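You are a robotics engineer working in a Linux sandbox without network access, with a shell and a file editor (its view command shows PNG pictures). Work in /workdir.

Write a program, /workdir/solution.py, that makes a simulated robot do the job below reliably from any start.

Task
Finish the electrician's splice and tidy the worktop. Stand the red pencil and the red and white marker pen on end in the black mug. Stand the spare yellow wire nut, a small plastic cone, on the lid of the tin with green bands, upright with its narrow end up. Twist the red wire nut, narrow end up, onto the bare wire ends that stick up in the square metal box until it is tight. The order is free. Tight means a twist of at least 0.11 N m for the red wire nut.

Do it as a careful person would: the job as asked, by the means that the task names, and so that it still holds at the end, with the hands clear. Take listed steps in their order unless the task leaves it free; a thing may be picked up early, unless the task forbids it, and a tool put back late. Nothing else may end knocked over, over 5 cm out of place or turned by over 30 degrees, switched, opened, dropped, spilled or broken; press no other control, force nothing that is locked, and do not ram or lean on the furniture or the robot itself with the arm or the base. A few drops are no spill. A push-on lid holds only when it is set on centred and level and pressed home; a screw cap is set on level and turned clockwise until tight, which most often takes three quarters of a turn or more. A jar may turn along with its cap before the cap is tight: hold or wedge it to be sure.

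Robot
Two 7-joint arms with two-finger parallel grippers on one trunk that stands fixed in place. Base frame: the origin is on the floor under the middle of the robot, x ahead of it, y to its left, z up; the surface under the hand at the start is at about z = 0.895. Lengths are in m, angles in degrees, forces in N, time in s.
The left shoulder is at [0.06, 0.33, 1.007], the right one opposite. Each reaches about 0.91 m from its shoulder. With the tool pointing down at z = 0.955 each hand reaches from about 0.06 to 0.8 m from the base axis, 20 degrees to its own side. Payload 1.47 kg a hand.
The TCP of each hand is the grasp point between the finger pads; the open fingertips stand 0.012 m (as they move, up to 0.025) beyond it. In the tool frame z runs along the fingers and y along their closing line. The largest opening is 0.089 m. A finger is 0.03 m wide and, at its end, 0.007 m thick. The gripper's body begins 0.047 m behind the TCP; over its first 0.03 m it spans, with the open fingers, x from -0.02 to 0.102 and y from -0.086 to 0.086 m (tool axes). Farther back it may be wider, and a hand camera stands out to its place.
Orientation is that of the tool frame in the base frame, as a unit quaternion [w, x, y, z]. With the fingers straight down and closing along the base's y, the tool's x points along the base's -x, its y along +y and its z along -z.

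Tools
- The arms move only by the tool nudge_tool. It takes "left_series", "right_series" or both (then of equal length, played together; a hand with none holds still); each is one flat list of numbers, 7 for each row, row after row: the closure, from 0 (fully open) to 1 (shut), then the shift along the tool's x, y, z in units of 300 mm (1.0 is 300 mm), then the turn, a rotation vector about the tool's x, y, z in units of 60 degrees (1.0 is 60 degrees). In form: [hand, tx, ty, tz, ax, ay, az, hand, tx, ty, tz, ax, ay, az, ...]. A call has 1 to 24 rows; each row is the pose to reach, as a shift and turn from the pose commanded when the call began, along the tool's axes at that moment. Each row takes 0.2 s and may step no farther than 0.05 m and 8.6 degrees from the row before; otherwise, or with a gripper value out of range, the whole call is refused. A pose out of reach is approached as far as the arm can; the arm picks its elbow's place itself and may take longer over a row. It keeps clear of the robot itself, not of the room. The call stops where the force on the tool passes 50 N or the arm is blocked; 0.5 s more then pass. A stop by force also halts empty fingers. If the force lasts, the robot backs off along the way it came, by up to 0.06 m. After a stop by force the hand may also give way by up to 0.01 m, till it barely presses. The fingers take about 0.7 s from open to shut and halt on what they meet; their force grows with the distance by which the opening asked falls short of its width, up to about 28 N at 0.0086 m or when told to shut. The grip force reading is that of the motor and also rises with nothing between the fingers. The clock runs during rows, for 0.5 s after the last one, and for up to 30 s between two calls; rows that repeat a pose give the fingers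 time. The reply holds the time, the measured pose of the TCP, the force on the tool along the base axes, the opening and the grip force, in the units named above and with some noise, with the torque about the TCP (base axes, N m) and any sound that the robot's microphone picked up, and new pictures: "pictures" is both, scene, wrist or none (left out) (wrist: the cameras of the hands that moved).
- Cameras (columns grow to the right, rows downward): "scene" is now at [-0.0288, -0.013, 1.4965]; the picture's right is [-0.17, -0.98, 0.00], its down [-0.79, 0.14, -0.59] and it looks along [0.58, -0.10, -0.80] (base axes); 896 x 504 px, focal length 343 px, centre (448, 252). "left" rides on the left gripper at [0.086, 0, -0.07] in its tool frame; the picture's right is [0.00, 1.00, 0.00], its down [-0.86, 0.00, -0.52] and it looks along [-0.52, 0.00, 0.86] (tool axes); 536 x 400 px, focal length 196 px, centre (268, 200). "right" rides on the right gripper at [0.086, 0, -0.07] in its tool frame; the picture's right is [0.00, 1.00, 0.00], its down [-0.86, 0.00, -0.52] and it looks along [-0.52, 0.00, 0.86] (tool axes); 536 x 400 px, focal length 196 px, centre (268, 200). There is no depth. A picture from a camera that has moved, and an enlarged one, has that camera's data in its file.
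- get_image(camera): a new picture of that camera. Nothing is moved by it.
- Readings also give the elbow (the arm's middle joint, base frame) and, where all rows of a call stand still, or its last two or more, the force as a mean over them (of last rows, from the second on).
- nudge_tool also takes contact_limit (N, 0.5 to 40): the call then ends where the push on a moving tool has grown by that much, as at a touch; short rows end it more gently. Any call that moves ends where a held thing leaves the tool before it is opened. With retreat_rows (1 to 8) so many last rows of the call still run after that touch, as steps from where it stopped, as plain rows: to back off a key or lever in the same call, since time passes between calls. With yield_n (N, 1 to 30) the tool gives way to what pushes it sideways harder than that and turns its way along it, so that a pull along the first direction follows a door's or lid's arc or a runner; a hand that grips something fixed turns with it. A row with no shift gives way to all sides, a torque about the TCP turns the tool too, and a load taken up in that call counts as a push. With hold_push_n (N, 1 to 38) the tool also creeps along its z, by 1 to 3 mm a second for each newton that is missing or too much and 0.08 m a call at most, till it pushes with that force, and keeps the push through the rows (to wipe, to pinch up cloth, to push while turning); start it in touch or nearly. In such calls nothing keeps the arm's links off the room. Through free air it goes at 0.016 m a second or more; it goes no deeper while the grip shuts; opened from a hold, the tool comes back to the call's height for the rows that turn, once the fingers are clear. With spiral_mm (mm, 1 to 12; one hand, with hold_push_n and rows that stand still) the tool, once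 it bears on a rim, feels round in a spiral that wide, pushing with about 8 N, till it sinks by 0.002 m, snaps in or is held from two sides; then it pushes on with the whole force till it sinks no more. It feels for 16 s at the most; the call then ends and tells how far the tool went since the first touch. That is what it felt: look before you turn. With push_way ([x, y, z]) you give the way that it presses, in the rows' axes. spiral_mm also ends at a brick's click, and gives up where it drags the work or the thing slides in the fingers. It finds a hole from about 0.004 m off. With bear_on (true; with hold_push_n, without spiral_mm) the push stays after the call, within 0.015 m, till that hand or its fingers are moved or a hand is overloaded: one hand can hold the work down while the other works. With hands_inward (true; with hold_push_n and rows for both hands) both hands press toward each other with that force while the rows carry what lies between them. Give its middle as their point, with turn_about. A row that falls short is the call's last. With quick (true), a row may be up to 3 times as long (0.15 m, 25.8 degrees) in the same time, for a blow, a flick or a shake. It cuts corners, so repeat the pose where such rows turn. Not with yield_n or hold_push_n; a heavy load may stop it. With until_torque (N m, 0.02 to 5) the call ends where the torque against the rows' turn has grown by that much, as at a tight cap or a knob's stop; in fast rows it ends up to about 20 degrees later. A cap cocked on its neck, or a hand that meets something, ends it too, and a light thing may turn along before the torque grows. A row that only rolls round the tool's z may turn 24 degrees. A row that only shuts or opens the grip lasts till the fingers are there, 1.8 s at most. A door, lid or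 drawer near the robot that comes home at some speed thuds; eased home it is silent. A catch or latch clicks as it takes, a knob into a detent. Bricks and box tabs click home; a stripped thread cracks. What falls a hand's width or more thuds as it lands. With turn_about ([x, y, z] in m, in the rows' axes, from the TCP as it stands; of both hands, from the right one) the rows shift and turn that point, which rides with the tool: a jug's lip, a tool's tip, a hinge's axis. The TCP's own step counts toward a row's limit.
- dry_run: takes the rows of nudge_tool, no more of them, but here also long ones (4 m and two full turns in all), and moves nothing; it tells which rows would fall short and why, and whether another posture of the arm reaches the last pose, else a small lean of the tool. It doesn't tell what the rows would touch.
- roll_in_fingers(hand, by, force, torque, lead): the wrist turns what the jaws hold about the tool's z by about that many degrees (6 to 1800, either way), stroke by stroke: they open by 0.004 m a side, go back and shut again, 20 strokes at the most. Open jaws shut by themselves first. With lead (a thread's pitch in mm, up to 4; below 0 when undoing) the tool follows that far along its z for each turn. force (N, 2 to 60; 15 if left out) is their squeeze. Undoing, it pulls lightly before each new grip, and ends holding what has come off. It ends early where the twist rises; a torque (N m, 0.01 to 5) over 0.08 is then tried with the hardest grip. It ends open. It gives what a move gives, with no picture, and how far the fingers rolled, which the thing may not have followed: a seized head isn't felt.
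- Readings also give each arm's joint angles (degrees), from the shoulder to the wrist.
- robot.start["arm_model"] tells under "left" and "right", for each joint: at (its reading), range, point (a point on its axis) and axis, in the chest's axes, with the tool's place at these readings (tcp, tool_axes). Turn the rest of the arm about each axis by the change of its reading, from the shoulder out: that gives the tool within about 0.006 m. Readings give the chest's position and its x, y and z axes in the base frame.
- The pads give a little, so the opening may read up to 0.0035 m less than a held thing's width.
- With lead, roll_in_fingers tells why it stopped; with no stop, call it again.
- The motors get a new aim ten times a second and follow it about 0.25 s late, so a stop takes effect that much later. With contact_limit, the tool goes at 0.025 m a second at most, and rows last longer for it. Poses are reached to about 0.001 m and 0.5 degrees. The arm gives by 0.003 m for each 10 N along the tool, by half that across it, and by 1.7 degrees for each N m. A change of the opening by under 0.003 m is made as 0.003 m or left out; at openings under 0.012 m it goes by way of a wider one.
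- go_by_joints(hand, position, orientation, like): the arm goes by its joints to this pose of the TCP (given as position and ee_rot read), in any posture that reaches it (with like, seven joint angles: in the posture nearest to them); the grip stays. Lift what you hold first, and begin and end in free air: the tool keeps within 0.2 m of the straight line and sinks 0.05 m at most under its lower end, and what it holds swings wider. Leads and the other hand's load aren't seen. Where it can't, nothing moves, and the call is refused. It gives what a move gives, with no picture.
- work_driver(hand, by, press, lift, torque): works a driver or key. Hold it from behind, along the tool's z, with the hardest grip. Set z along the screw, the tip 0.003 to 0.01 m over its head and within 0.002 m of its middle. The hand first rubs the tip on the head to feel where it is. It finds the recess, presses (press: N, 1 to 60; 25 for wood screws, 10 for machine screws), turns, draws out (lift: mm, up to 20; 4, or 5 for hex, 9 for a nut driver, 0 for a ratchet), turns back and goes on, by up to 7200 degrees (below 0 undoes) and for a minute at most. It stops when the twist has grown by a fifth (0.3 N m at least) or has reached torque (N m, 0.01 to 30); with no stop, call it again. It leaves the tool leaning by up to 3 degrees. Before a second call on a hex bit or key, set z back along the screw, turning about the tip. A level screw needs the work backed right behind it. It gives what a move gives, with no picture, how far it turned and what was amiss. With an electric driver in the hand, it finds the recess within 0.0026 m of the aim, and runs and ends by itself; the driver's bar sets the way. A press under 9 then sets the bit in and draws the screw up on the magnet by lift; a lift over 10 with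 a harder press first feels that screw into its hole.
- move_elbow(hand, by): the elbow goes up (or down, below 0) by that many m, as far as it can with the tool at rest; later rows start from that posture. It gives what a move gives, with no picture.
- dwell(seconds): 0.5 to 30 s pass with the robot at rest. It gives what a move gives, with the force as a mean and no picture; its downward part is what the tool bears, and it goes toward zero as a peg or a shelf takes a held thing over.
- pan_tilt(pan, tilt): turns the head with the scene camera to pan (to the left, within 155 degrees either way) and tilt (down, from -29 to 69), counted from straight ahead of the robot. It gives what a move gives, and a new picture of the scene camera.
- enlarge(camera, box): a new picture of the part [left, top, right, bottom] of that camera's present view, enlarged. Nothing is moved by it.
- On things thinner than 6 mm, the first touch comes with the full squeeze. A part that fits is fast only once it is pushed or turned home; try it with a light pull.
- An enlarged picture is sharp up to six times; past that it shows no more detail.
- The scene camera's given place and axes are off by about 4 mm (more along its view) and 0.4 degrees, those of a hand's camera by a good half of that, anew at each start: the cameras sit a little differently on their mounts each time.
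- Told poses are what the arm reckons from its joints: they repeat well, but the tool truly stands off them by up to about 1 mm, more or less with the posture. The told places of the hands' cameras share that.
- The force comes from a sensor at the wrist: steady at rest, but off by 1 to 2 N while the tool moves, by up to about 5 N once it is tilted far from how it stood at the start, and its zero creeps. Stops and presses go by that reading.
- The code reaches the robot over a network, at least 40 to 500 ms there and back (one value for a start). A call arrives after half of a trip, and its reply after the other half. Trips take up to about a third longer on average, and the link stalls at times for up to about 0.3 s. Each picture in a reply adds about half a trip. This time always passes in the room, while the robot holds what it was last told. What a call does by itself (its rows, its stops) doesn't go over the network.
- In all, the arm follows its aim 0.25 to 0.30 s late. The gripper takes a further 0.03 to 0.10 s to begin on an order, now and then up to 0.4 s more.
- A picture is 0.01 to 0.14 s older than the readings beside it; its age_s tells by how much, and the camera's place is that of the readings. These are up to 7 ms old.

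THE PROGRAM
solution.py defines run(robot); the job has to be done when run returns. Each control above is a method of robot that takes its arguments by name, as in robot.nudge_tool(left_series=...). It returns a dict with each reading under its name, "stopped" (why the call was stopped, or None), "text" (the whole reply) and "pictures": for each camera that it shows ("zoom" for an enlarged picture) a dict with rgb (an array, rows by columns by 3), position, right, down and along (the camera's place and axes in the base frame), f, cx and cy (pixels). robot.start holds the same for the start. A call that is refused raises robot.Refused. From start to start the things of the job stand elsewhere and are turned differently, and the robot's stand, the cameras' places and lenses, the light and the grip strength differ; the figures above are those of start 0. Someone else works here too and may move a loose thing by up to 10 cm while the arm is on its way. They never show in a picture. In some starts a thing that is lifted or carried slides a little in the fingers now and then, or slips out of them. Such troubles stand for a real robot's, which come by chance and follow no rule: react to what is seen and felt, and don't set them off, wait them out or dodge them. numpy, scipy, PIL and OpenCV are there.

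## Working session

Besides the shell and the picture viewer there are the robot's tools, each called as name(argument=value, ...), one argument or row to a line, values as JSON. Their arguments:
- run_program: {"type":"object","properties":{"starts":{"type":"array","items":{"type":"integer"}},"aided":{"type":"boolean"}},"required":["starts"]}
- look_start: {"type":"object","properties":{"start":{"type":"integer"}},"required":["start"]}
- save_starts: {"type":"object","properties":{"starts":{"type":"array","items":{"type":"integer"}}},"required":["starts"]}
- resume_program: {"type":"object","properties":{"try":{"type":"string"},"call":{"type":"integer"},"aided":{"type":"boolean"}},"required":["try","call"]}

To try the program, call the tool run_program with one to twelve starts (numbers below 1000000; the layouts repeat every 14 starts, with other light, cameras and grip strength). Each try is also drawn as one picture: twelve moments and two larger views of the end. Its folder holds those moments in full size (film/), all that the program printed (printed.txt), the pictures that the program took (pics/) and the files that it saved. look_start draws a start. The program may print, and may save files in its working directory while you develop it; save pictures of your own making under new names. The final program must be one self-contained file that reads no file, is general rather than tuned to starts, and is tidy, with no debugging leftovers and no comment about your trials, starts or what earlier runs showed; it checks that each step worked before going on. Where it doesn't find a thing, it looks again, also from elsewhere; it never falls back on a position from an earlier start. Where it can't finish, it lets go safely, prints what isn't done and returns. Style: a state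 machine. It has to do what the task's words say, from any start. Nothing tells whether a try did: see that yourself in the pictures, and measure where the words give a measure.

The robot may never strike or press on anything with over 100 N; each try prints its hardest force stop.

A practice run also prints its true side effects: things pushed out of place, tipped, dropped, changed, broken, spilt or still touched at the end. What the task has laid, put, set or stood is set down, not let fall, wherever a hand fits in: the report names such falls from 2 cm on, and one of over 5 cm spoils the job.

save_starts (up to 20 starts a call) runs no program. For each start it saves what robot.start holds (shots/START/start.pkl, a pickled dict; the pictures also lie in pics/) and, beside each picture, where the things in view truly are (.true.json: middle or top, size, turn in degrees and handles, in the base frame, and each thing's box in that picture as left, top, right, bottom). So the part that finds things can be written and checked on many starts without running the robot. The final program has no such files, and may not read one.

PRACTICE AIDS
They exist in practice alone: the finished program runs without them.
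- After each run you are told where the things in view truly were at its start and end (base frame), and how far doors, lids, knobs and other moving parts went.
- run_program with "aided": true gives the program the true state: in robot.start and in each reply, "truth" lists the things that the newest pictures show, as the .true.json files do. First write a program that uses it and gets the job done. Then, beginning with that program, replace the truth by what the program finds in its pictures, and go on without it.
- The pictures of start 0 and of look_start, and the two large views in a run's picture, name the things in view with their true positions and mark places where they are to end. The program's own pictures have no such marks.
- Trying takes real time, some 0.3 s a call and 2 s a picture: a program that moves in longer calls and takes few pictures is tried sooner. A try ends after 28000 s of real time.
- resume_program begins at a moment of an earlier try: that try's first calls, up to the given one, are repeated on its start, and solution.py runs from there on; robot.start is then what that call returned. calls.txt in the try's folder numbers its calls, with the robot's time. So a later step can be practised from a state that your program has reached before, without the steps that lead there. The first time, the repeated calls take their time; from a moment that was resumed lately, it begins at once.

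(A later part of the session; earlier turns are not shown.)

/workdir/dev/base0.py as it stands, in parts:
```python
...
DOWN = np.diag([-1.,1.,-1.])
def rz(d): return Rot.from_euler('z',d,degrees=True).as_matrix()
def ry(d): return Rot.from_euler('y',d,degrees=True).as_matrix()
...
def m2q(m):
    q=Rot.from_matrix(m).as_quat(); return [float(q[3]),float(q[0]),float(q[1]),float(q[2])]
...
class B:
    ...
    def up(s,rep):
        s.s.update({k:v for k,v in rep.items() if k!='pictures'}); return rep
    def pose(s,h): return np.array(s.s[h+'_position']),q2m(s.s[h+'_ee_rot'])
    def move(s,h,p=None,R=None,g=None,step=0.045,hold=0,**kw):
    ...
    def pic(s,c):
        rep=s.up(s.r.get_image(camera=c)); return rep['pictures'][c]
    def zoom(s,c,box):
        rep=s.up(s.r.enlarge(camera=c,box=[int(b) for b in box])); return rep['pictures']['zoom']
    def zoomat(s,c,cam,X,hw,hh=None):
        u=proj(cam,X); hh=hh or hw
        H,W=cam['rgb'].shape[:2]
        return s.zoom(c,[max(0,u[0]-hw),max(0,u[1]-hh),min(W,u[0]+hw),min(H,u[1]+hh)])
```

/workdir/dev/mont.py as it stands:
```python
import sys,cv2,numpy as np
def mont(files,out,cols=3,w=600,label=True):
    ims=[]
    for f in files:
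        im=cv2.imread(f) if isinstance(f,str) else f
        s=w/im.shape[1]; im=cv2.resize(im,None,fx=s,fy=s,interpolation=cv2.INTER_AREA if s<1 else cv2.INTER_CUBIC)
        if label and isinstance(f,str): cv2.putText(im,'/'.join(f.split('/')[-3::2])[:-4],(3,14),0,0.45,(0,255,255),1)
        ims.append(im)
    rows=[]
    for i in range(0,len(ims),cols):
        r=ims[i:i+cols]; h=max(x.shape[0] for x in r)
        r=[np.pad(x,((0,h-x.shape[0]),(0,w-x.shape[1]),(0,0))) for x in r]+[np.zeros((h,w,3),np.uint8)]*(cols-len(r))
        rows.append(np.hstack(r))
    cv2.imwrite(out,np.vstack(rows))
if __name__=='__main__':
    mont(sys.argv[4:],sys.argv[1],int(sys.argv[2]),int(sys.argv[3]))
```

View /workdir/v/a.png

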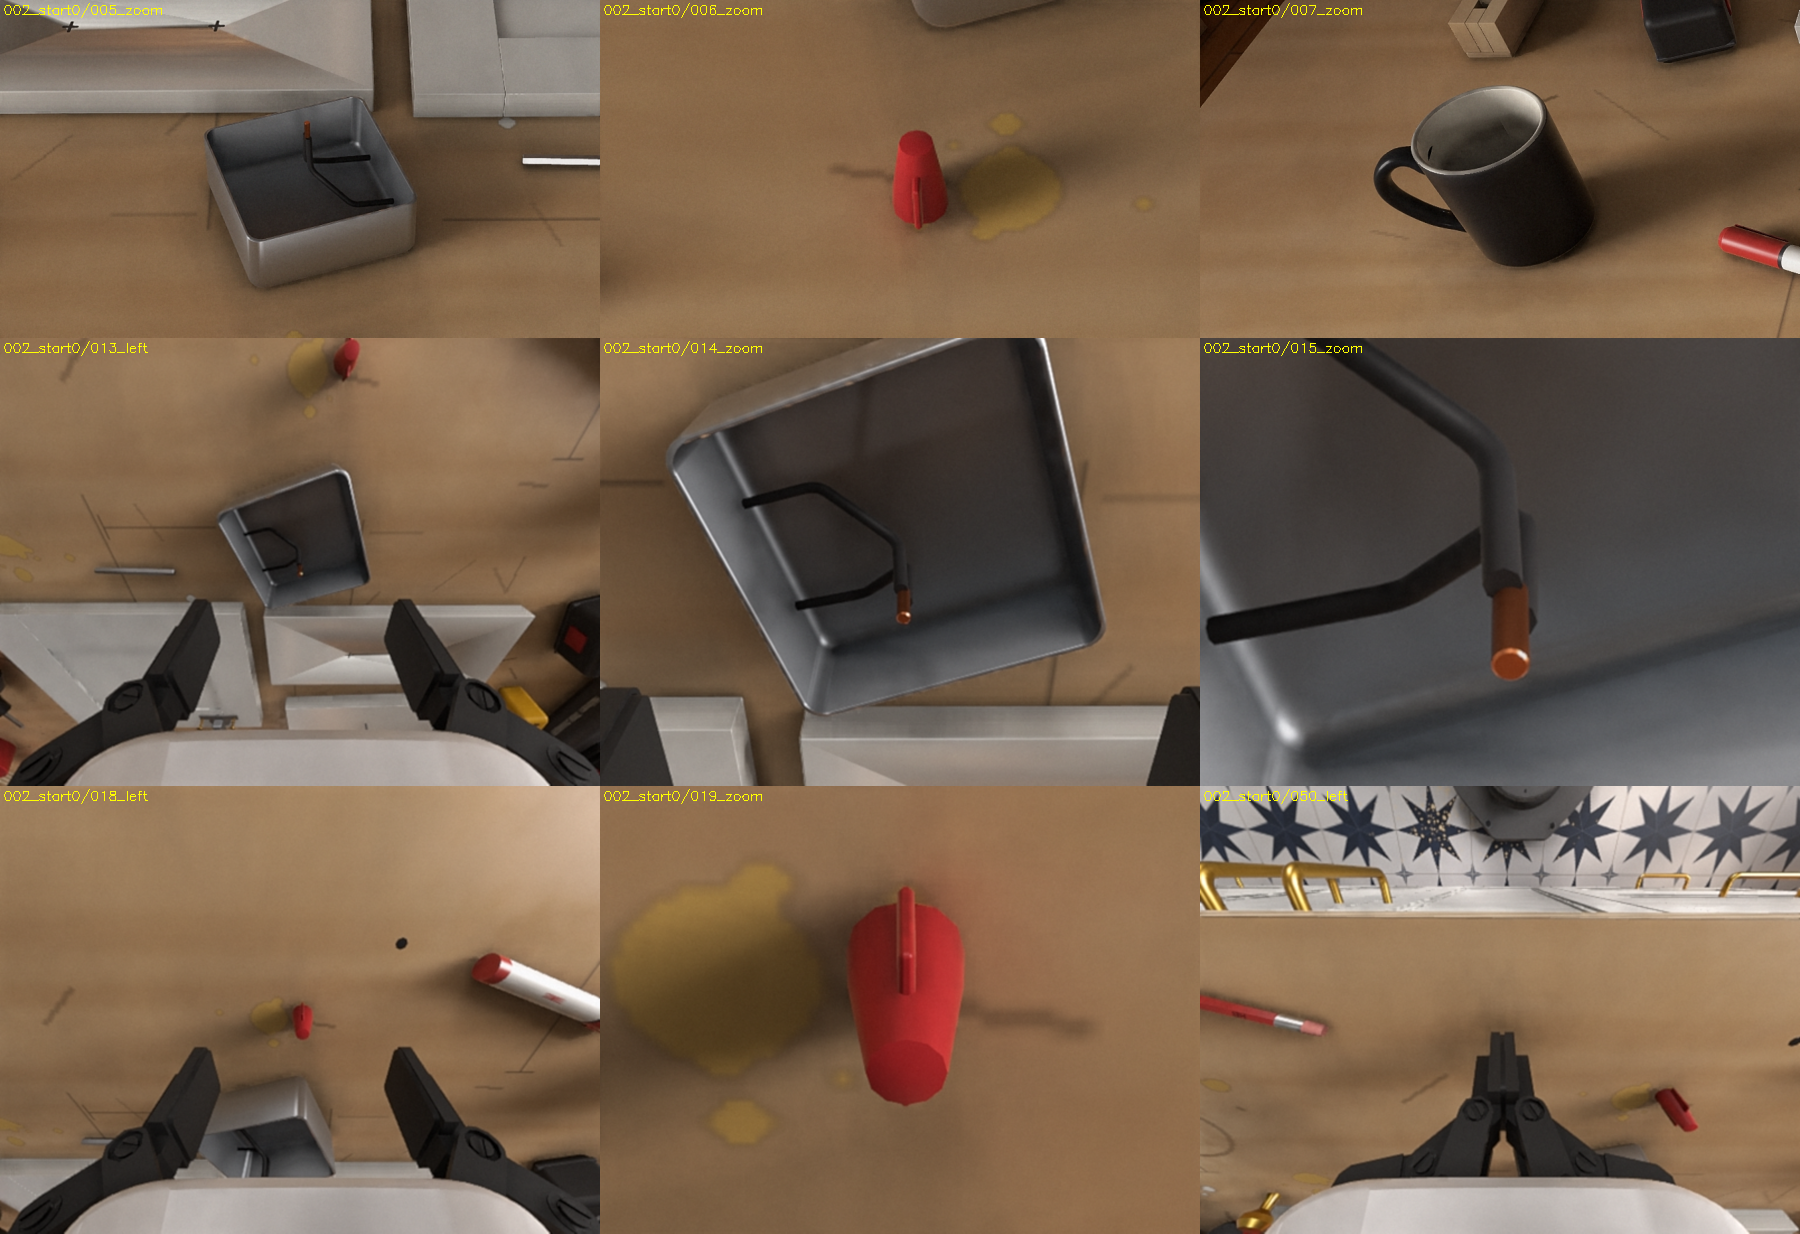

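```bash
cd /workdir; cat > dev/kin0.py <<'EOF'
class Kin:
    def __init__(s,m,chest):
        s.at=np.array(m['at']); s.rng=np.array(m['range']); s.pt=np.array(m['point'])+chest; s.ax=np.array(m['axis']); s.ax/=np.linalg.norm(s.ax,axis=1)[:,None]
        s.tcp=np.array(m['tcp'])+chest; s.R=np.array(m['tool_axes']).T
    def fk(s,q):
        R=np.eye(3); t=np.zeros(3); P=[];A=[]
        Rs=Rot.from_rotvec(s.ax*np.radians(np.asarray(q)-s.at)[:,None]).as_matrix()
        for i in range(7):
            P.append(R@s.pt[i]+t); A.append(R@s.ax[i])
            t=t+R@(s.pt[i]-Rs[i]@s.pt[i]); R=R@Rs[i]
        return R@s.tcp+t,R@s.R,np.array(P),np.array(A)
EOF
python3 - <<'EOF'
exec(open('/workdir/dev/base0.py').read()); exec(open('/workdir/dev/kin0.py').read())
np.set_printoptions(precision=4,suppress=True)
s=pickle.load(open('/workdir/shots/0/start.pkl','rb'))
for h in ['left','right']:
    k=Kin(s['arm_model'][h],np.array(s['chest position']))
    p,R,P,A=k.fk(np.zeros(7)); print(h,p,R,P,A,sep='\n')
k=Kin(s['arm_model']['left'],np.array(s['chest position']))
print(k.fk([166.1, -51.3, -95.5, 101.0, -52.2, 79.2, -98.8])[:3])
for i in range(20):
    s=pickle.load(open(f'/workdir/shots/{i}/start.pkl','rb')); print(s['left_joint angles'],s['right_joint angles'])
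EOF
```

```text
left
[-0.041   0.33    1.8893]
[[-1. -0. -0.]
 [ 0. -1. -0.]
 [-0. -0.  1.]]
[[ 0.06    0.3301  1.007 ]
 [ 0.06    0.3301  1.007 ]
 [ 0.06    0.3301  1.3   ]
 [ 0.1125  0.3301  1.3   ]
 [ 0.0351  0.3301  1.6425]
 [ 0.0351  0.3301  1.6425]
 [-0.0409  0.3301  1.7395]]
[[ 0.  0. -1.]
 [ 0.  1.  0.]
 [-0. -0. -1.]
 [-0.  1. -0.]
 [-0. -0. -1.]
 [ 0.  1.  0.]
 [ 0.  0. -1.]]
right
[-0.041  -0.3298  1.8892]
[[-1.     -0.0001  0.0002]
 [ 0.0001 -1.     -0.0001]
 [ 0.0002 -0.0001  1.    ]]
[[ 0.06   -0.3299  1.007 ]
 [ 0.06   -0.3299  1.007 ]
 [ 0.06   -0.3299  1.3   ]
 [ 0.1126 -0.3299  1.3   ]
 [ 0.0351 -0.3299  1.6424]
 [ 0.0351 -0.3299  1.6424]
 [-0.041  -0.3299  1.7394]]
[[ 0.      0.      1.    ]
 [ 0.0001  1.      0.    ]
 [ 0.0001 -0.      1.    ]
 [-0.      1.      0.    ]
 [ 0.0001 -0.      1.    ]
 [ 0.      1.      0.    ]
 [ 0.0002 -0.0001  1.    ]]
(array([ 0.4206, -0.0709,  0.9195]), array([[-1.    ,  0.0025, -0.0033],
       [ 0.0025,  1.    ,  0.005 ],
       [ 0.0033,  0.005 , -1.    ]]), array([[ 0.06  ,  0.3301,  1.007 ],
       [ 0.06  ,  0.3301,  1.007 ],
       [ 0.282 ,  0.3851,  1.1902],
       [ 0.2976,  0.335 ,  1.1863],
       [ 0.41  ,  0.003 ,  1.1667],
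       [ 0.41  ,  0.003 ,  1.1667],
       [ 0.4211, -0.0717,  1.0693]]))
[39.3, -13.9, 4.1, 83.7, 1.1, 110.2, -136.4] [75.2, -31.5, -28.6, 94.9, -15.7, 112.6, -136.0]
[48.3, -25.0, -14.8, 91.7, -6.8, 112.4, -147.7] [55.5, -13.9, -16.7, 92.2, -4.0, 101.1, -141.5]
[67.4, -30.8, -25.9, 107.4, -13.1, 100.4, -137.7] [64.4, -23.3, -23.9, 102.2, -9.4, 99.1, -139.3]
[75.5, -36.4, -29.0, 105.8, -17.4, 106.3, -133.7] [39.9, -16.6, 2.4, 86.0, 0.7, 110.6, -137.5]
[52.2, -32.9, -8.4, 95.5, -5.1, 117.0, -137.2] [38.0, -2.0, 5.0, 87.0, 0.2, 95.0, -137.1]
[68.9, -34.7, -25.3, 101.3, -15.0, 110.0, -137.6] [43.5, -15.3, 4.2, 104.4, 1.0, 90.8, -132.4]
[38.2, -15.1, 4.0, 83.2, 1.1, 111.8, -137.5] [55.2, -16.3, -16.8, 95.9, -4.7, 99.7, -141.7]
[56.4, -30.6, -19.3, 101.7, -10.1, 107.2, -143.4] [45.1, -10.0, -8.5, 83.3, -1.5, 106.4, -143.6]
[52.9, -20.2, -17.3, 86.1, -6.6, 113.1, -146.0] [53.3, -15.5, -15.1, 95.9, -4.0, 99.0, -141.9]
[54.8, -17.6, -16.3, 101.7, -5.0, 95.3, -141.4] [67.0, -31.7, -25.2, 104.7, -13.3, 104.1, -138.2]
[56.1, -17.2, -18.2, 91.8, -5.4, 104.6, -142.7] [65.9, -22.8, -24.9, 101.0, -9.5, 99.7, -138.9]
[76.4, -41.6, -29.6, 113.0, -19.7, 103.7, -131.5] [42.9, -16.3, 4.2, 105.4, 1.2, 90.9, -133.0]
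[49.0, -29.6, -15.4, 96.0, -8.2, 112.7, -147.7] [39.9, -11.9, 4.6, 81.3, 1.1, 110.5, -135.2]
[49.5, -28.2, -15.3, 102.3, -7.4, 104.8, -145.9] [33.8, -9.0, 3.9, 92.2, 0.6, 96.8, -142.3]
[41.0, -16.6, 0.7, 82.4, 0.3, 114.3, -138.2] [65.8, -24.5, -24.8, 96.8, -10.4, 105.3, -139.8]
[51.5, -32.5, -8.0, 97.0, -4.7, 115.1, -137.3] [81.0, -10.5, -27.4, 80.5, -5.2, 108.9, -127.6]
[55.5, -29.9, -18.6, 102.5, -9.7, 105.8, -143.5] [54.1, -16.1, -15.6, 99.2, -4.3, 96.4, -141.4]
[61.5, -28.0, -22.4, 105.9, -10.3, 100.3, -140.4] [57.2, -18.7, -18.5, 100.2, -5.8, 97.5, -141.0]
[50.1, -32.0, -16.0, 93.0, -9.5, 117.7, -148.2] [42.5, -12.1, -5.3, 94.8, -1.1, 97.2, -142.7]
[59.3, -42.8, -20.8, 114.1, -14.6, 106.1, -140.3] [36.9, -9.2, 8.5, 79.0, 1.4, 110.1, -134.2]
```

```bash
cd /workdir; cat >> dev/kin0.py <<'EOF'
    def setup(s):
        p,R,P,A=s.fk(np.zeros(7))
        s.S=P[1]; s.e=(P[3]-P[1])*[1,0,1]; s.g=(P[4]-P[3])*[1,0,1]; s.h=(p-P[4])*[1,0,1]; s.R0=np.round(R); s.sign=np.round(A.sum(1))
        return s
    def ik(s,p,R,q7=None):
        q7=np.radians(np.arange(-174,175,3.) if q7 is None else q7)
        RZ=lambda a:Rot.from_rotvec(np.outer(a,[0,0,1])).as_matrix()
        RY=lambda a:Rot.from_rotvec(np.outer(a,[0,1,0])).as_matrix()
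        R6=R@s.R0.T@RZ(-q7); v=p-R6@s.h-s.S; d=np.linalg.norm(v,axis=1)
        le,lg=np.linalg.norm(s.e),np.linalg.norm(s.g)
        c=(d*d-le*le-lg*lg)/(2*le*lg); ok=np.abs(c)<1
        if not ok.any(): return np.zeros((0,7))
        q7,R6,v,d,c=q7[ok],R6[ok],v[ok],d[ok],c[ok]
        q4=np.arccos(c)+np.arctan2(s.e[0],s.e[2])-np.arctan2(s.g[0],s.g[2])
        Y4=RY(q4); u3=(s.e+Y4@s.g)/d[:,None]; f3=Y4[:,:,2]; u=v/d[:,None]
        cf=(u3*f3).sum(1); a=(R6[:,:,0]*u).sum(1); b=(R6[:,:,2]*u).sum(1); k=cf/np.hypot(a,b); ok=np.abs(k)<1
        out=[]
        if not ok.any(): return np.zeros((0,7))
        q7,R6,q4,Y4,u3,f3,u,a,b,k=[x[ok] for x in (q7,R6,q4,Y4,u3,f3,u,a,b,k)]
        def frame(u,f):
            n=np.cross(u,f); n/=np.linalg.norm(n,axis=1)[:,None]; return np.stack([u,n,np.cross(u,n)],2)
        for sg in (1,-1):
            t=np.arctan2(a,b)+sg*np.arccos(k); f=R6[:,:,0]*np.sin(t)[:,None]+R6[:,:,2]*np.cos(t)[:,None]
            R3=frame(u,f)@frame(u3,f3).transpose(0,2,1); W=(R3@Y4).transpose(0,2,1)@R6
            q5=np.arctan2(-W[:,0,1],W[:,1,1]); q6=np.arctan2(-W[:,2,0],W[:,2,2])
            for fl in (1,-1):
                q2=fl*np.arccos(np.clip(R3[:,2,2],-1,1)); q1=np.arctan2(fl*R3[:,1,2],fl*R3[:,0,2]); q3=np.arctan2(fl*R3[:,2,1],-fl*R3[:,2,0])
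                out.append(np.stack([q1,q2,q3,q4,q5,q6,q7],1))
        q=np.degrees(np.vstack(out))*s.sign
        return q[((q>s.rng[:,0])&(q<s.rng[:,1])).all(1)]
    def best(s,p,R):
        q=s.ik(p,R)
        if not len(q): return None
        c=(q[:,0]/120)**2+(q[:,2]/60)**2+(q[:,4]/90)**2+(q[:,6]/170)**4
        return q[np.argmin(c)]
EOF
python3 - <<'EOF'
exec(open('/workdir/dev/base0.py').read()); exec(open('/workdir/dev/kin0.py').read())
np.set_printoptions(precision=4,suppress=True)
s=pickle.load(open('/workdir/shots/0/start.pkl','rb'))
import time
for h in ['left','right']:
    k=Kin(s['arm_model'][h],np.array(s['chest position'])).setup()
    t=time.time();q=k.ik(np.array([0.47,0.05,0.95]),rz(40)@DOWN@ry(20)); print(len(q),time.time()-t)
    print(max(np.abs(k.fk(x)[0]-[0.47,0.05,0.95]).max() for x in q),max(np.abs(k.fk(x)[1]-rz(40)@DOWN@ry(20)).max() for x in q))
    print(k.best(np.array([0.47,0.05,0.95]),rz(90)@DOWN))
EOF
cat dev/base0.py dev/kin0.py > solution.py; cat >> solution.py <<'EOF'
import cv2
def hit(p,uv,z):
    d=p['along']+p['right']*(uv[0]-p['cx'])/p['f']+p['down']*(uv[1]-p['cy'])/p['f']
    return p['position']+d*(z-p['position'][2])/d[2]
def blob(p,copper):
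    im=p['rgb'].astype(float)+5; r,g,b=im[...,0],im[...,1],im[...,2]
    m=(r>1.5*g)&(r>1.8*b) if copper else (r>2*g)
    n,l,st,c=cv2.connectedComponentsWithStats(m.astype(np.uint8))
    i=1+np.argmax(st[1:,4]); return c[i]+0.5
def run(robot):
    np.set_printoptions(precision=4,suppress=True,linewidth=200)
    b=B(robot); h='left'
    K={x:Kin(robot.start['arm_model'][x],np.array(robot.start['chest position'])).setup() for x in ['left','right']}
    T={t['name']:t for t in robot.start['truth']}
    def show(tag,h='left'): print(tag,b.s['t'],b.s[h+'_position'],b.s[h+'_joint angles'],b.s[h+'_elbow'],b.s[h+'_contact_force'],b.s[h+'_torque'],b.s[h+'_width'],b.s[h+'_finger_force'],b.s['stopped'],{k:v for k,v in b.s.items() if 'sound' in k})
    def go(h,p,R):
        q=K[h].best(np.array(p),R); print('want',q)
        b.up(robot.go_by_joints(hand=h,position=list(map(float,p)),orientation=m2q(R),like=list(map(float,q)))); show('go',h)
    go('right',[0.3,-0.5,1.2],rz(150)@DOWN)
    nut=np.array(T['red wire nut']['centre']); box=np.array(T['junction box']['centre'])
    go('left',[box[0],box[1],1.15],rz(90)@DOWN)
    def locate(X,z,zt,copper):
        pts=[]
        for yaw in (90,180,270,180,90)[:3]:
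            b.move(h,[X[0],X[1],zt],rz(yaw)@DOWN,hold=2); show('view')
            cam=b.pic(h); zz=b.zoomat(h,cam,[X[0],X[1],z],33)
            pts.append(hit(zz,blob(zz,copper),z)); print(yaw,pts[-1])
        b.move(h,None,rz(180)@DOWN)
        return (pts[0]+pts[2])/2
    w=locate(box,0.96,1.03,True); print('wire',w)
    b.move(h,[nut[0],nut[1],1.03],rz(180)@DOWN)
    n=locate(nut,0.908,0.975,False); print('nut',n)
    R=rz(180)@DOWN
    b.move(h,[n[0],n[1],0.975],R,g=0.65,hold=3); b.move(h,[n[0],n[1],0.926],R,step=0.015,hold=2); b.move(h,[n[0],n[1],0.926],R,hold=2); show('at')
    b.move(h,g=1.0,hold=4); show('shut')
    cam=b.pic(h); b.zoom(h,[218,170,318,270])
    b.move(h,[n[0],n[1],1.02],R,step=0.02); show('up')
    b.move(h,[w[0],w[1],1.02],R,step=0.03); b.move(h,[w[0],w[1],1.0],R,hold=2); b.move(h,[w[0],w[1],1.0],R,hold=2); show('over')
    cam=b.pic(h); b.zoom(h,[218,150,318,250])
    b.up(robot.pan_tilt(pan=0,tilt=48)); sc=b.pic('scene'); b.zoomat('scene',sc,[w[0],w[1],0.97],42)
    r=b.move(h,[w[0],w[1],0.965],R,step=0.002,contact_limit=3); show('down'); print(r['text'])
    cam=b.pic(h); b.zoom(h,[218,150,318,250]); b.zoomat('scene',sc,[w[0],w[1],0.97],42)
EOF
```

```text
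108 0.0009305477142333984
0.0001389615140003353 0.00013007768873485315
[ 16.7591   6.2839  18.2709 112.6469  -2.2399  61.4021 -54.    ]
78 0.000469207763671875
0.00015630342192864133 0.00024313802132652773
[ 34.4835  17.9949   9.6162  96.9859  -3.2566  65.2913 135.    ]
```

run_program(
  starts=[0],
  aided=true,
)

```text
start 0: the program crashed; ended at 4 s after 1 calls; force stops 0; side effects: none; picture: runs/003_start0/film.png
truly, at the start (base frame, m): pencil middle [0.384, -0.253, 0.899], turned -108.0 degrees; mug2 top [0.496, 0.421, 0.902], turned 103.0 degrees; marker pen middle [0.456, 0.223, 0.904], turned 70.0 degrees; yellow wire nut middle [0.51, -0.395, 0.908], turned -92.0 degrees; enamel tin middle [0.63, -0.475, 0.955], turned -28.0 degrees; junction box middle [0.593, 0.02, 0.925], turned -161.0 degrees; red wire nut middle [0.47, 0.05, 0.908], turned 180.0 degrees
truly, at the end (base frame, m): pencil middle [0.384, -0.253, 0.899], turned -108.0 degrees; mug2 top [0.496, 0.421, 0.902], turned 103.0 degrees; marker pen middle [0.456, 0.223, 0.904], turned 70.0 degrees; yellow wire nut middle [0.51, -0.395, 0.908], turned -92.0 degrees; enamel tin middle [0.63, -0.475, 0.955], turned -28.0 degrees; junction box middle [0.593, 0.02, 0.925], turned -161.0 degrees; red wire nut middle [0.47, 0.05, 0.908], turned 180.0 degrees
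want [-21.7267 -29.3615  -8.2987 104.8694  -4.1863 104.1986   0.    ]
go 3.5 [0.2997, -0.5001, 1.1997] [-21.2, -29.5, -8.5, 105.0, -4.5, 104.1, 0.4] [-0.035, -0.301, 1.2881] [0.0, -0.1, 0.0] [0.03, 0.01, 0.0] 0.0889 0.1 None {}
want None
Traceback (most recent call last):
  File "solution.py", line 107, in run
    go('left',[box[0],box[1],1.15],rz(90)@DOWN)
    ~~^^^^^^^^^^^^^^^^^^^^^^^^^^^^^^^^^^^^^^^^^
  File "solution.py", line 104, in go
    b.up(robot.go_by_joints(hand=h,position=list(map(float,p)),orientation=m2q(R),like=list(map(float,q)))); show('go',h)
                                                                                            ~~~^^^^^^^^^
TypeError: 'NoneType' object is not iterable
```

```bash
cd /workdir; sed -i "s/go('left',\[box\[0\],box\[1\],1.15\],rz(90)@DOWN)/go('left',[box[0]-0.05,box[1],1.1],rz(90)@DOWN)/" solution.py
```

```text
(no output)
```

run_program(
  starts=[0],
  aided=true,
)

```text
start 0: the program ran to its end; ended at 50 s after 42 calls; force stops 0; side effects: wire nut is still touched; picture: runs/004_start0/film.png
truly, at the start (base frame, m): pencil middle [0.384, -0.253, 0.899], turned -108.0 degrees; mug2 top [0.496, 0.421, 0.902], turned 103.0 degrees; marker pen middle [0.456, 0.223, 0.904], turned 70.0 degrees; yellow wire nut middle [0.51, -0.395, 0.908], turned -92.0 degrees; enamel tin middle [0.63, -0.475, 0.955], turned -28.0 degrees; junction box middle [0.593, 0.02, 0.925], turned -161.0 degrees; red wire nut middle [0.47, 0.05, 0.908], turned 180.0 degrees
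truly, at the end (base frame, m): pencil middle [0.384, -0.253, 0.899], turned -108.0 degrees; marker pen middle [0.456, 0.223, 0.904], turned 70.0 degrees; yellow wire nut middle [0.51, -0.395, 0.908], turned -92.0 degrees; enamel tin middle [0.63, -0.475, 0.955], turned -28.0 degrees; junction box middle [0.593, 0.02, 0.925], turned -161.0 degrees; red wire nut middle [0.593, 0.02, 0.976], turned -180.0 degrees; long driver bit middle [0.635, -0.15, 0.898], turned -92.0 degrees; drawer front middle [0.75, 0.13, 0.904], turned -90.0 degrees; hinged door blank middle [0.822, -0.195, 0.912], turned -90.0 degrees; brass knob middle [0.65, -0.33, 0.91], turned 180.0 degrees; false drawer front middle [0.93, 0.13, 0.904], turned -87.0 degrees; flat battery middle [0.71, 0.37, 0.918], turned -160.0 degrees; peninsula end upper drawer middle [0.576, 0.4, 0.764], slid to 0.0 (shut 0.0, open 0.434)
truly, parts that move: flat battery release tab slides from 0 (shut) to 2 (open) mm: -0 at the start, -0 to -0 on the way, -0 at the end; first hinge screw slides from 0 (shut) to 13 (open) mm: 0 at the start, 0 to 0 on the way, 0 at the end; second hinge screw slides from 0 (shut) to 13 (open) mm: 0 at the start, 0 to 0 on the way, 0 at the end; peninsula end upper drawer slides from 0 (shut) to 434 (open) mm: 0 at the start, 0 to 0 on the way, 0 at the end
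0 [0.5937 0.0189 0.96  ]
wire [0.5925 0.0195 0.96  ]
view 22.8 [0.4709, 0.0504, 0.9753] [38.4, 5.0, -4.3, 109.6, 0.4, 65.6, -56.3] [0.1229, 0.285, 1.2941] [0.1, 0.2, -0.1] [-0.02, 0.02, 0.0] 0.0889 0.1 None {}
90 [0.4685 0.0471 0.908 ]
view 26.5 [0.4701, 0.0497, 0.9751] [40.0, 4.9, -6.0, 109.8, 0.8, 65.3, 33.7] [0.1219, 0.2848, 1.2939] [0.0, 0.0, -0.2] [0.0, 0.01, 0.0] 0.0889 0.0 None {}
180 [0.4718 0.0484 0.908 ]
view 30.2 [0.4695, 0.0506, 0.9749] [41.8, 4.9, -7.7, 109.9, 0.5, 65.5, 123.7] [0.1219, 0.284, 1.295] [0.1, -0.4, 0.0] [0.06, 0.02, 0.0] 0.0889 0.0 None {}
270 [0.4708 0.0517 0.908 ]
nut [0.4696 0.0494 0.908 ]
at 38.0 [0.4704, 0.0494, 0.9261] [37.1, 7.6, -2.8, 114.7, 0.2, 57.9, 34.3] [0.134, 0.277, 1.29] [0.0, 0.1, 0.3] [-0.01, 0.01, -0.01] 0.0308 0.0 None {}
shut 40.0 [0.4704, 0.0494, 0.926] [37.1, 7.6, -2.8, 114.7, 0.2, 57.9, 34.3] [0.134, 0.277, 1.29] [0.1, 0.0, 0.2] [0.0, 0.03, 0.0] 0.0152 28.3 None {}
up 41.9 [0.4686, 0.0492, 1.0196] [36.7, 3.5, -2.2, 104.1, -0.1, 72.5, 34.1] [0.118, 0.2901, 1.2959] [0.1, -0.1, -0.1] [0.01, 0.03, 0.0] 0.0152 27.8 None {}
over 46.0 [0.5925, 0.0199, 1.0005] [32.3, 29.4, -3.2, 71.6, 2.0, 79.1, 29.1] [0.222, 0.231, 1.2361] [0.1, 0.1, -0.2] [-0.01, 0.03, 0.01] 0.0152 27.7 None {}
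down 49.6 [0.5931, 0.0196, 0.9939] [32.5, 29.5, -3.2, 72.6, 1.6, 78.0, 29.4] [0.222, 0.231, 1.2361] [1.2, 0.0, 0.6] [0.02, 0.12, -0.01] 0.0152 28.2 stopped in row 6 (left hand): the force on the tool changed by as much as was asked; the commanded pose now lies on the row's line, as far along as the tool got {}
t: 49.6
left_position: [0.5931, 0.0196, 0.9939]
left_ee_rot: [-0.001, 1.0, 0.001, 0.0]
left_contact_force: [1.2, 0.0, 0.6]
left_torque: [0.02, 0.12, -0.01]
left_width: 0.0152
left_finger_force: 28.2
left_joint angles: [32.5, 29.5, -3.2, 72.6, 1.6, 78.0, 29.4]
left_elbow: [0.222, 0.231, 1.2361]
right_position: [0.3, -0.5002, 1.1999]
right_ee_rot: [0.002, 0.966, -0.259, 0.0]
right_contact_force: [0.0, 0.0, 0.2]
right_torque: [0.0, 0.0, 0.0]
right_width: 0.0889
right_finger_force: 0.1
right_joint angles: [-21.1, -29.5, -8.6, 104.9, -4.6, 104.1, 0.3]
right_elbow: [-0.035, -0.3018, 1.288]
left joints allow a turn about the tool's z of: [220.0, -150.0]
chest position: [0.0, 0.0001, 1.007]
chest axes: [[1.0, 0.0, 0.0], [0.0, 1.0, 0.0], [0.0, 0.0, 1.0]]
head pan, tilt: [-0.1, 47.9]
stopped in row 6 (left hand): the force on the tool changed by as much as was asked; the commanded pose now lies on the row's line, as far along as the tool got
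```

```bash
cd /workdir; head -12 runs/004_start0/printed.txt | cut -c1-200; P=runs/004_start0/pics; ls $P/*.png | tail -9; python3 dev/mont.py v/a.png 3 536 $(ls $P/*zoom.png | tail -5) $(ls $P/*left.png | tail -1)
```

```text
want [-21.7267 -29.3615  -8.2987 104.8694  -4.1863 104.1986   0.    ]
go 3.5 [0.2997, -0.5001, 1.1997] [-21.2, -29.5, -8.5, 105.0, -4.5, 104.1, 0.4] [-0.035, -0.301, 1.2881] [0.0, -0.1, 0.0] [0.03, 0.01, 0.0] 0.0889 0.1 None {}
want [ 31.7028  21.8596   1.4142  66.4719  -0.5267  91.6744 -57.    ]
go 5.8 [0.5439, 0.0198, 1.0994] [33.2, 22.1, -0.8, 66.3, 0.2, 91.7, -57.5] [0.1929, 0.244, 1.2589] [0.4, -0.3, -0.3] [0.05, 0.07, 0.0] 0.0889 0.1 None {}
view 7.3 [0.5917, 0.0202, 1.0308] [30.8, 29.5, -0.9, 66.4, 0.6, 83.9, -60.2] [0.2243, 0.2331, 1.236] [-0.1, -0.1, -0.1] [0.02, 0.0, 0.01] 0.0889 0.1 None {}
90 [0.5913 0.0202 0.96  ]
view 11.0 [0.5934, 0.0198, 1.03] [38.7, 30.4, -13.0, 66.0, 6.6, 84.1, 26.7] [0.218, 0.219, 1.2338] [-0.1, -0.1, 0.2] [0.0, -0.02, 0.01] 0.0889 0.0 None {}
180 [0.5917 0.0182 0.96  ]
view 14.7 [0.5929, 0.0201, 1.0301] [46.5, 32.2, -25.6, 65.2, 13.3, 85.5, 113.5] [0.2118, 0.203, 1.23] [0.1, 0.0, -0.2] [0.0, 0.02, 0.0] 0.0889 0.1 None {}
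270 [0.5937 0.0189 0.96  ]
wire [0.5925 0.0195 0.96  ]
view 22.8 [0.4709, 0.0504, 0.9753] [38.4, 5.0, -4.3, 109.6, 0.4, 65.6, -56.3] [0.1229, 0.285, 1.2941] [0.1, 0.2, -0.1] [-0.02, 0.02, 0.0] 0.0889 0.1 None {}
runs/004_start0/pics/035_zoom.png
runs/004_start0/pics/041_left.png
runs/004_start0/pics/042_zoom.png
runs/004_start0/pics/043_scene.png
runs/004_start0/pics/044_scene.png
runs/004_start0/pics/045_zoom.png
runs/004_start0/pics/047_left.png
runs/004_start0/pics/048_zoom.png
runs/004_start0/pics/049_zoom.png
```

View /workdir/v/a.png

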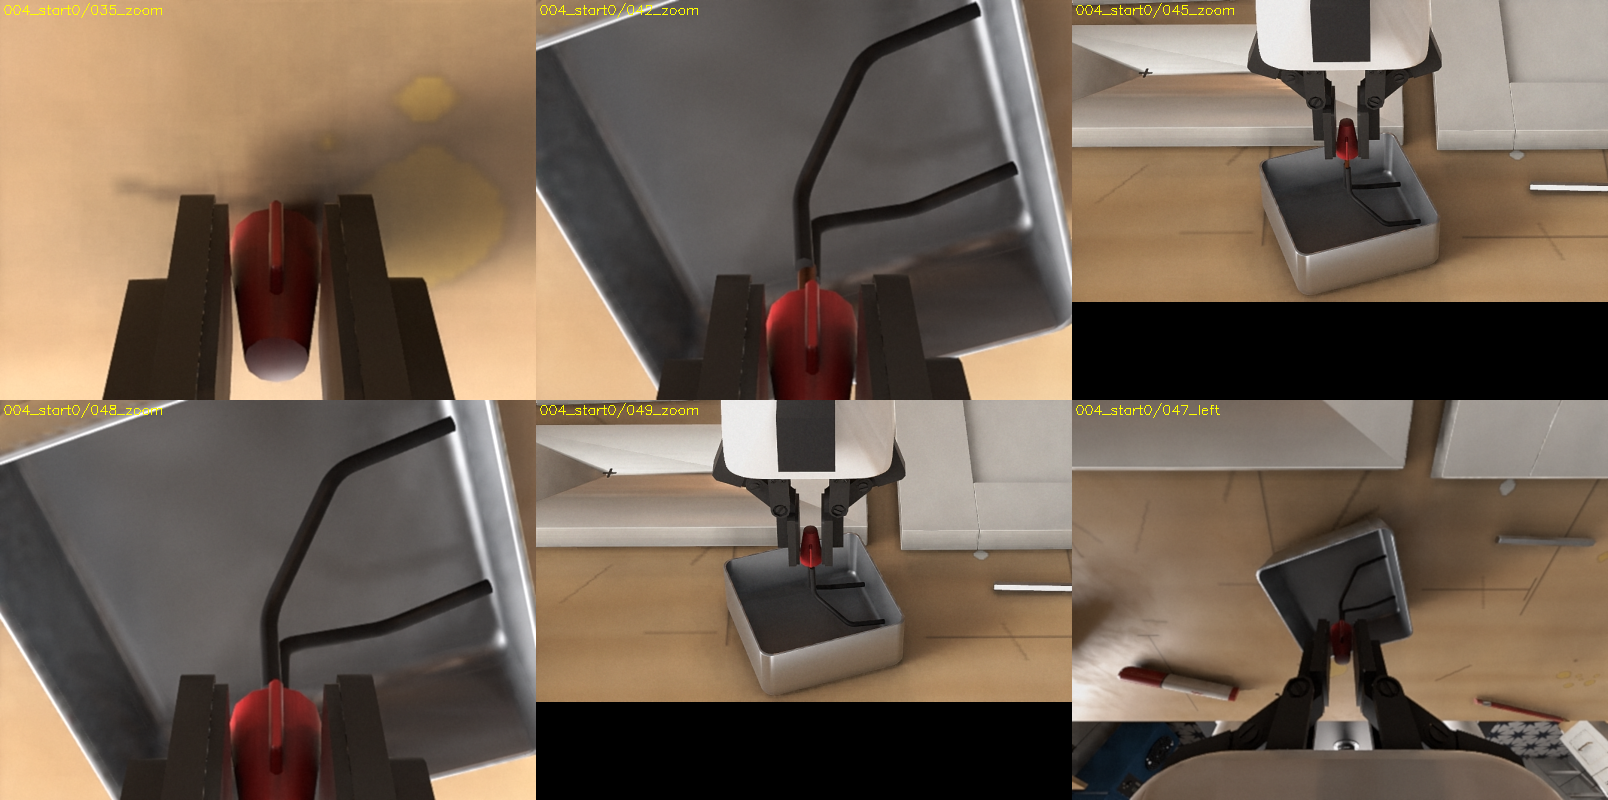

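```bash
cd /workdir; cat dev/base0.py dev/kin0.py > solution.py; cat >> solution.py <<'EOF'
def run(robot):
    np.set_printoptions(precision=4,suppress=True,linewidth=200)
    b=B(robot); h='left'; b.g[h]=1.0
    def show(tag,h='left'): print(tag,b.s['t'],b.s[h+'_position'],b.s[h+'_joint angles'][-1],b.s[h+'_contact_force'],b.s[h+'_torque'],b.s[h+'_width'],b.s[h+'_finger_force'],b.s['stopped'],{k:v for k,v in b.s.items() if 'sound' in k},[(t['centre'],t['yaw'],t['tilt']) for t in b.s.get('truth',[]) if t['name'] in('red wire nut','junction box')])
    sc=b.pic('scene'); w=[0.593,0.02]
    r=b.up(robot.nudge_tool(left_series=[1,0,0,0,0,0,0]*10,hold_push_n=4)); show('push')
    for i in range(12):
        rows=[]
        for k in range(1,11): rows+=[1,0,0,0,0,0,k*6/60]
        rows+=rows[-7:]*3
        r=b.up(robot.nudge_tool(left_series=rows,hold_push_n=4,until_torque=0.15)); show('turn')
        if i==0: print(r['text'][-600:])
        if r['stopped']: break
        if i%3==2:
            b.zoomat('scene',sc,[w[0],w[1],0.97],42)
            b.move(h,g=0.72,hold=3); show('open')
            p,R=b.pose(h); b.move(h,None,R@rz(-90)); b.move(h,None,R@rz(-179),hold=2); show('back')
            b.zoomat('scene',sc,[w[0],w[1],0.97],42)
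            b.move(h,g=1,hold=3); show('shut')
    print(r['text'][-600:])
    b.up(robot.dwell(seconds=1)); show('dwell')
    b.move(h,g=0.6,hold=3); show('open')
    p,R=b.pose(h); b.move(h,p+[0,0,0.04],R)
    b.zoomat('scene',sc,[w[0],w[1],0.97],42); show('end')
EOF
```

```text
(no output)
```

resume_program(
  try="004_start0",
  call=39,
  aided=true,
)

```text
start 0: the program ran to its end; ended at 107 s after 27 calls; force stops 0; side effects: none; picture: runs/005_start0/film.png
truly, at the start (base frame, m): pencil middle [0.384, -0.253, 0.899], turned -108.0 degrees; mug2 top [0.496, 0.421, 0.902], turned 103.0 degrees; marker pen middle [0.456, 0.223, 0.904], turned 70.0 degrees; yellow wire nut middle [0.51, -0.395, 0.908], turned -92.0 degrees; enamel tin middle [0.63, -0.475, 0.955], turned -28.0 degrees; junction box middle [0.593, 0.02, 0.925], turned -161.0 degrees; red wire nut middle [0.47, 0.05, 0.908], turned 180.0 degrees
truly, at the end (base frame, m): pencil middle [0.384, -0.253, 0.899], turned -108.0 degrees; mug2 top [0.496, 0.421, 0.902], turned 103.0 degrees; marker pen middle [0.456, 0.223, 0.904], turned 70.0 degrees; yellow wire nut middle [0.51, -0.395, 0.908], turned -92.0 degrees; enamel tin middle [0.63, -0.475, 0.955], turned -28.0 degrees; junction box middle [0.593, 0.02, 0.925], turned -161.0 degrees; red wire nut middle [0.593, 0.02, 0.97], turned 9.0 degrees; long driver bit middle [0.635, -0.15, 0.898], turned -92.0 degrees; drawer front middle [0.75, 0.13, 0.904], turned -90.0 degrees; hinged door blank middle [0.822, -0.195, 0.912], turned -90.0 degrees; brass knob middle [0.65, -0.33, 0.91], turned 180.0 degrees; false drawer front middle [0.93, 0.13, 0.904], turned -87.0 degrees; flat battery middle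 [0.71, 0.37, 0.918], turned -160.0 degrees; spare mug middle [0.492, 0.438, 0.942], turned 103.0 degrees; outlet tester middle [0.87, 0.35, 0.92], turned -170.0 degrees
truly, parts that move: flat battery release tab slides from 0 (shut) to 2 (open) mm: -0 at the start, -0 to -0 on the way, -0 at the end; peninsula end upper drawer slides from 0 (shut) to 434 (open) mm: 0 at the start, 0 to 0 on the way, 0 at the end
 -85.7 [-1.0, 0.7, 4.2] [0.1, 0.1, 0.0] 0.0152 28.0 None {} [([0.593, 0.019, 0.925], -161.0, 0), ([0.593, 0.019, 0.973], -121.0, 0)]
turn 82.2 [0.593, 0.0197, 0.9874] -143.0 [-0.4, 0.6, 4.4] [0.12, 0.0, 0.01] 0.0152 27.7 None {} [([0.593, 0.019, 0.925], -161.0, 0), ([0.593, 0.019, 0.972], 179.0, 0)]
open 84.4 [0.593, 0.0196, 0.9874] -143.0 [0.1, 0.1, 0.2] [-0.01, 0.03, 0.0] 0.0251 0.0 None {} [([0.593, 0.019, 0.925], -161.0, 0), ([0.593, 0.019, 0.972], 179.0, 0)]
back 90.8 [0.5928, 0.0196, 0.9845] 27.9 [0.1, 0.0, -0.2] [-0.01, 0.03, 0.0] 0.0251 0.1 None {} [([0.593, 0.019, 0.925], -161.0, 0), ([0.593, 0.019, 0.972], 179.0, 0)]
shut 92.6 [0.5928, 0.0195, 0.9845] 27.9 [0.2, 0.0, -0.2] [-0.02, 0.04, 0.0] 0.0152 27.8 None {} [([0.593, 0.02, 0.925], -161.0, 0), ([0.593, 0.02, 0.972], 179.0, 0)]
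turn 95.8 [0.5928, 0.0198, 0.984] -29.3 [-1.3, 0.7, 4.0] [0.03, 0.11, 0.01] 0.0152 27.5 None {} [([0.593, 0.02, 0.925], -161.0, 0), ([0.593, 0.02, 0.971], 119.0, 0)]
turn 99.1 [0.593, 0.0199, 0.9832] -86.4 [-1.1, 0.2, 4.1] [0.05, 0.11, 0.01] 0.0152 28.2 None {} [([0.593, 0.02, 0.925], -161.0, 0), ([0.593, 0.02, 0.971], 58.0, 0)]
turn 101.7 [0.593, 0.0198, 0.9827] -133.0 [-0.1, -0.2, 0.0] [0.02, 0.02, -0.07] 0.0152 28.0 stopped in row 9 (left hand): the torque grew by the amount asked; the commanded pose is now the measured one {} [([0.593, 0.02, 0.925], -161.0, 0), ([0.593, 0.02, 0.97], 9.0, 0)]
osition: [0.2999, -0.5001, 1.2001]
right_ee_rot: [0.002, 0.966, -0.259, 0.0]
right_contact_force: [0.2, 0.2, 0.1]
right_torque: [-0.02, 0.03, -0.01]
right_width: 0.0889
right_finger_force: 0.0
right_joint angles: [-21.1, -29.5, -8.6, 104.9, -4.6, 104.1, 0.3]
right_elbow: [-0.035, -0.3018, 1.2881]
left joints allow a turn about the tool's z of: [50.0, -330.0]
chest position: [0.0, 0.0001, 1.007]
chest axes: [[1.0, 0.0, 0.0], [0.0, 1.0, 0.0], [0.0, 0.0, 1.0]]
head pan, tilt: [-0.1, 47.9]
stopped in row 9 (left hand): the torque grew by the amount asked; the commanded pose is now the measured one
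dwell 103.3 [0.593, 0.0197, 0.9827] -133.0 [0.3, -0.1, -0.2] [0.0, 0.03, -0.05] 0.0152 27.9 None {} [([0.593, 0.02, 0.925], -161.0, 0), ([0.593, 0.02, 0.97], 9.0, 0)]
open 104.9 [0.593, 0.0197, 0.9828] -133.0 [0.1, 0.2, 0.0] [-0.03, 0.02, -0.01] 0.0353 0.1 None {} [([0.593, 0.02, 0.925], -161.0, 0), ([0.593, 0.02, 0.97], 9.0, 0)]
end 106.5 [0.5932, 0.0196, 1.0216] -133.5 [-0.1, 0.2, 0.1] [-0.03, 0.0, 0.0] 0.0353 0.0 None {} [([0.593, 0.02, 0.925], -161.0, 0), ([0.593, 0.02, 0.97], 9.0, 0)]
```

```bash
cd /workdir; cut -c1-250 runs/005_start0/printed.txt | grep -E "^(push|turn|open|back|shut)" | head -12; P=runs/005_start0/pics; python3 dev/mont.py v/a.png 3 536 $(ls $P/*zoom.png | tail -5)
```

```text
push 52.4 [0.5928, 0.0198, 0.9938] 29.5 [0.0, 0.6, 3.4] [0.08, 0.05, -0.02] 0.0152 28.2 None {} [([0.593, 0.02, 0.925], -161.0, 0), ([0.593, 0.02, 0.976], -180.0, 0)]
turn 55.6 [0.5929, 0.0197, 0.9932] -27.8 [-0.5, 0.8, 3.2] [0.02, -0.04, 0.01] 0.0152 27.8 None {} [([0.593, 0.02, 0.925], -161.0, 0), ([0.593, 0.02, 0.975], 121.0, 0)]
turn 58.8 [0.593, 0.0198, 0.9926] -85.0 [-0.7, 1.4, 4.8] [-0.03, 0.04, 0.01] 0.0152 27.4 None {} [([0.593, 0.02, 0.925], -161.0, 0), ([0.593, 0.02, 0.975], 61.0, 0)]
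turn 62.1 [0.5928, 0.0199, 0.9919] -142.5 [-0.4, 0.8, 5.0] [-0.03, 0.06, 0.02] 0.0152 27.7 None {} [([0.593, 0.02, 0.925], -161.0, 0), ([0.593, 0.02, 0.974], 0.0, 0)]
open 64.3 [0.5929, 0.0199, 0.9919] -142.6 [0.1, -0.2, 0.2] [0.03, 0.03, 0.0] 0.0251 0.0 None {} [([0.593, 0.02, 0.925], -161.0, 0), ([0.593, 0.02, 0.974], 0.0, 0)]
back 70.7 [0.5927, 0.0196, 0.9894] 28.7 [0.1, 0.1, -0.2] [-0.01, 0.02, 0.0] 0.0251 0.1 None {} [([0.593, 0.02, 0.925], -161.0, 0), ([0.593, 0.02, 0.974], 0.0, 0)]
shut 72.5 [0.5927, 0.0197, 0.9893] 28.7 [0.2, 0.1, 0.2] [0.0, 0.03, 0.01] 0.0152 28.0 None {} [([0.593, 0.019, 0.925], -161.0, 0), ([0.593, 0.019, 0.974], 0.0, 0)]
turn 75.7 [0.5929, 0.02, 0.9885] -28.7 [-0.9, 1.0, 3.8] [0.08, 0.04, 0.02] 0.0152 27.6 None {} [([0.593, 0.019, 0.925], -161.0, 0), ([0.593, 0.019, 0.973], -60.0, 0)]
turn 79.0 [0.5931, 0.02, 0.9882] -85.7 [-1.0, 0.7, 4.2] [0.1, 0.1, 0.0] 0.0152 28.0 None {} [([0.593, 0.019, 0.925], -161.0, 0), ([0.593, 0.019, 0.973], -121.0, 0)]
turn 82.2 [0.593, 0.0197, 0.9874] -143.0 [-0.4, 0.6, 4.4] [0.12, 0.0, 0.01] 0.0152 27.7 None {} [([0.593, 0.019, 0.925], -161.0, 0), ([0.593, 0.019, 0.972], 179.0, 0)]
open 84.4 [0.593, 0.0196, 0.9874] -143.0 [0.1, 0.1, 0.2] [-0.01, 0.03, 0.0] 0.0251 0.0 None {} [([0.593, 0.019, 0.925], -161.0, 0), ([0.593, 0.019, 0.972], 179.0, 0)]
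back 90.8 [0.5928, 0.0196, 0.9845] 27.9 [0.1, 0.0, -0.2] [-0.01, 0.03, 0.0] 0.0251 0.1 None {} [([0.593, 0.019, 0.925], -161.0, 0), ([0.593, 0.019, 0.972], 179.0, 0)]
```

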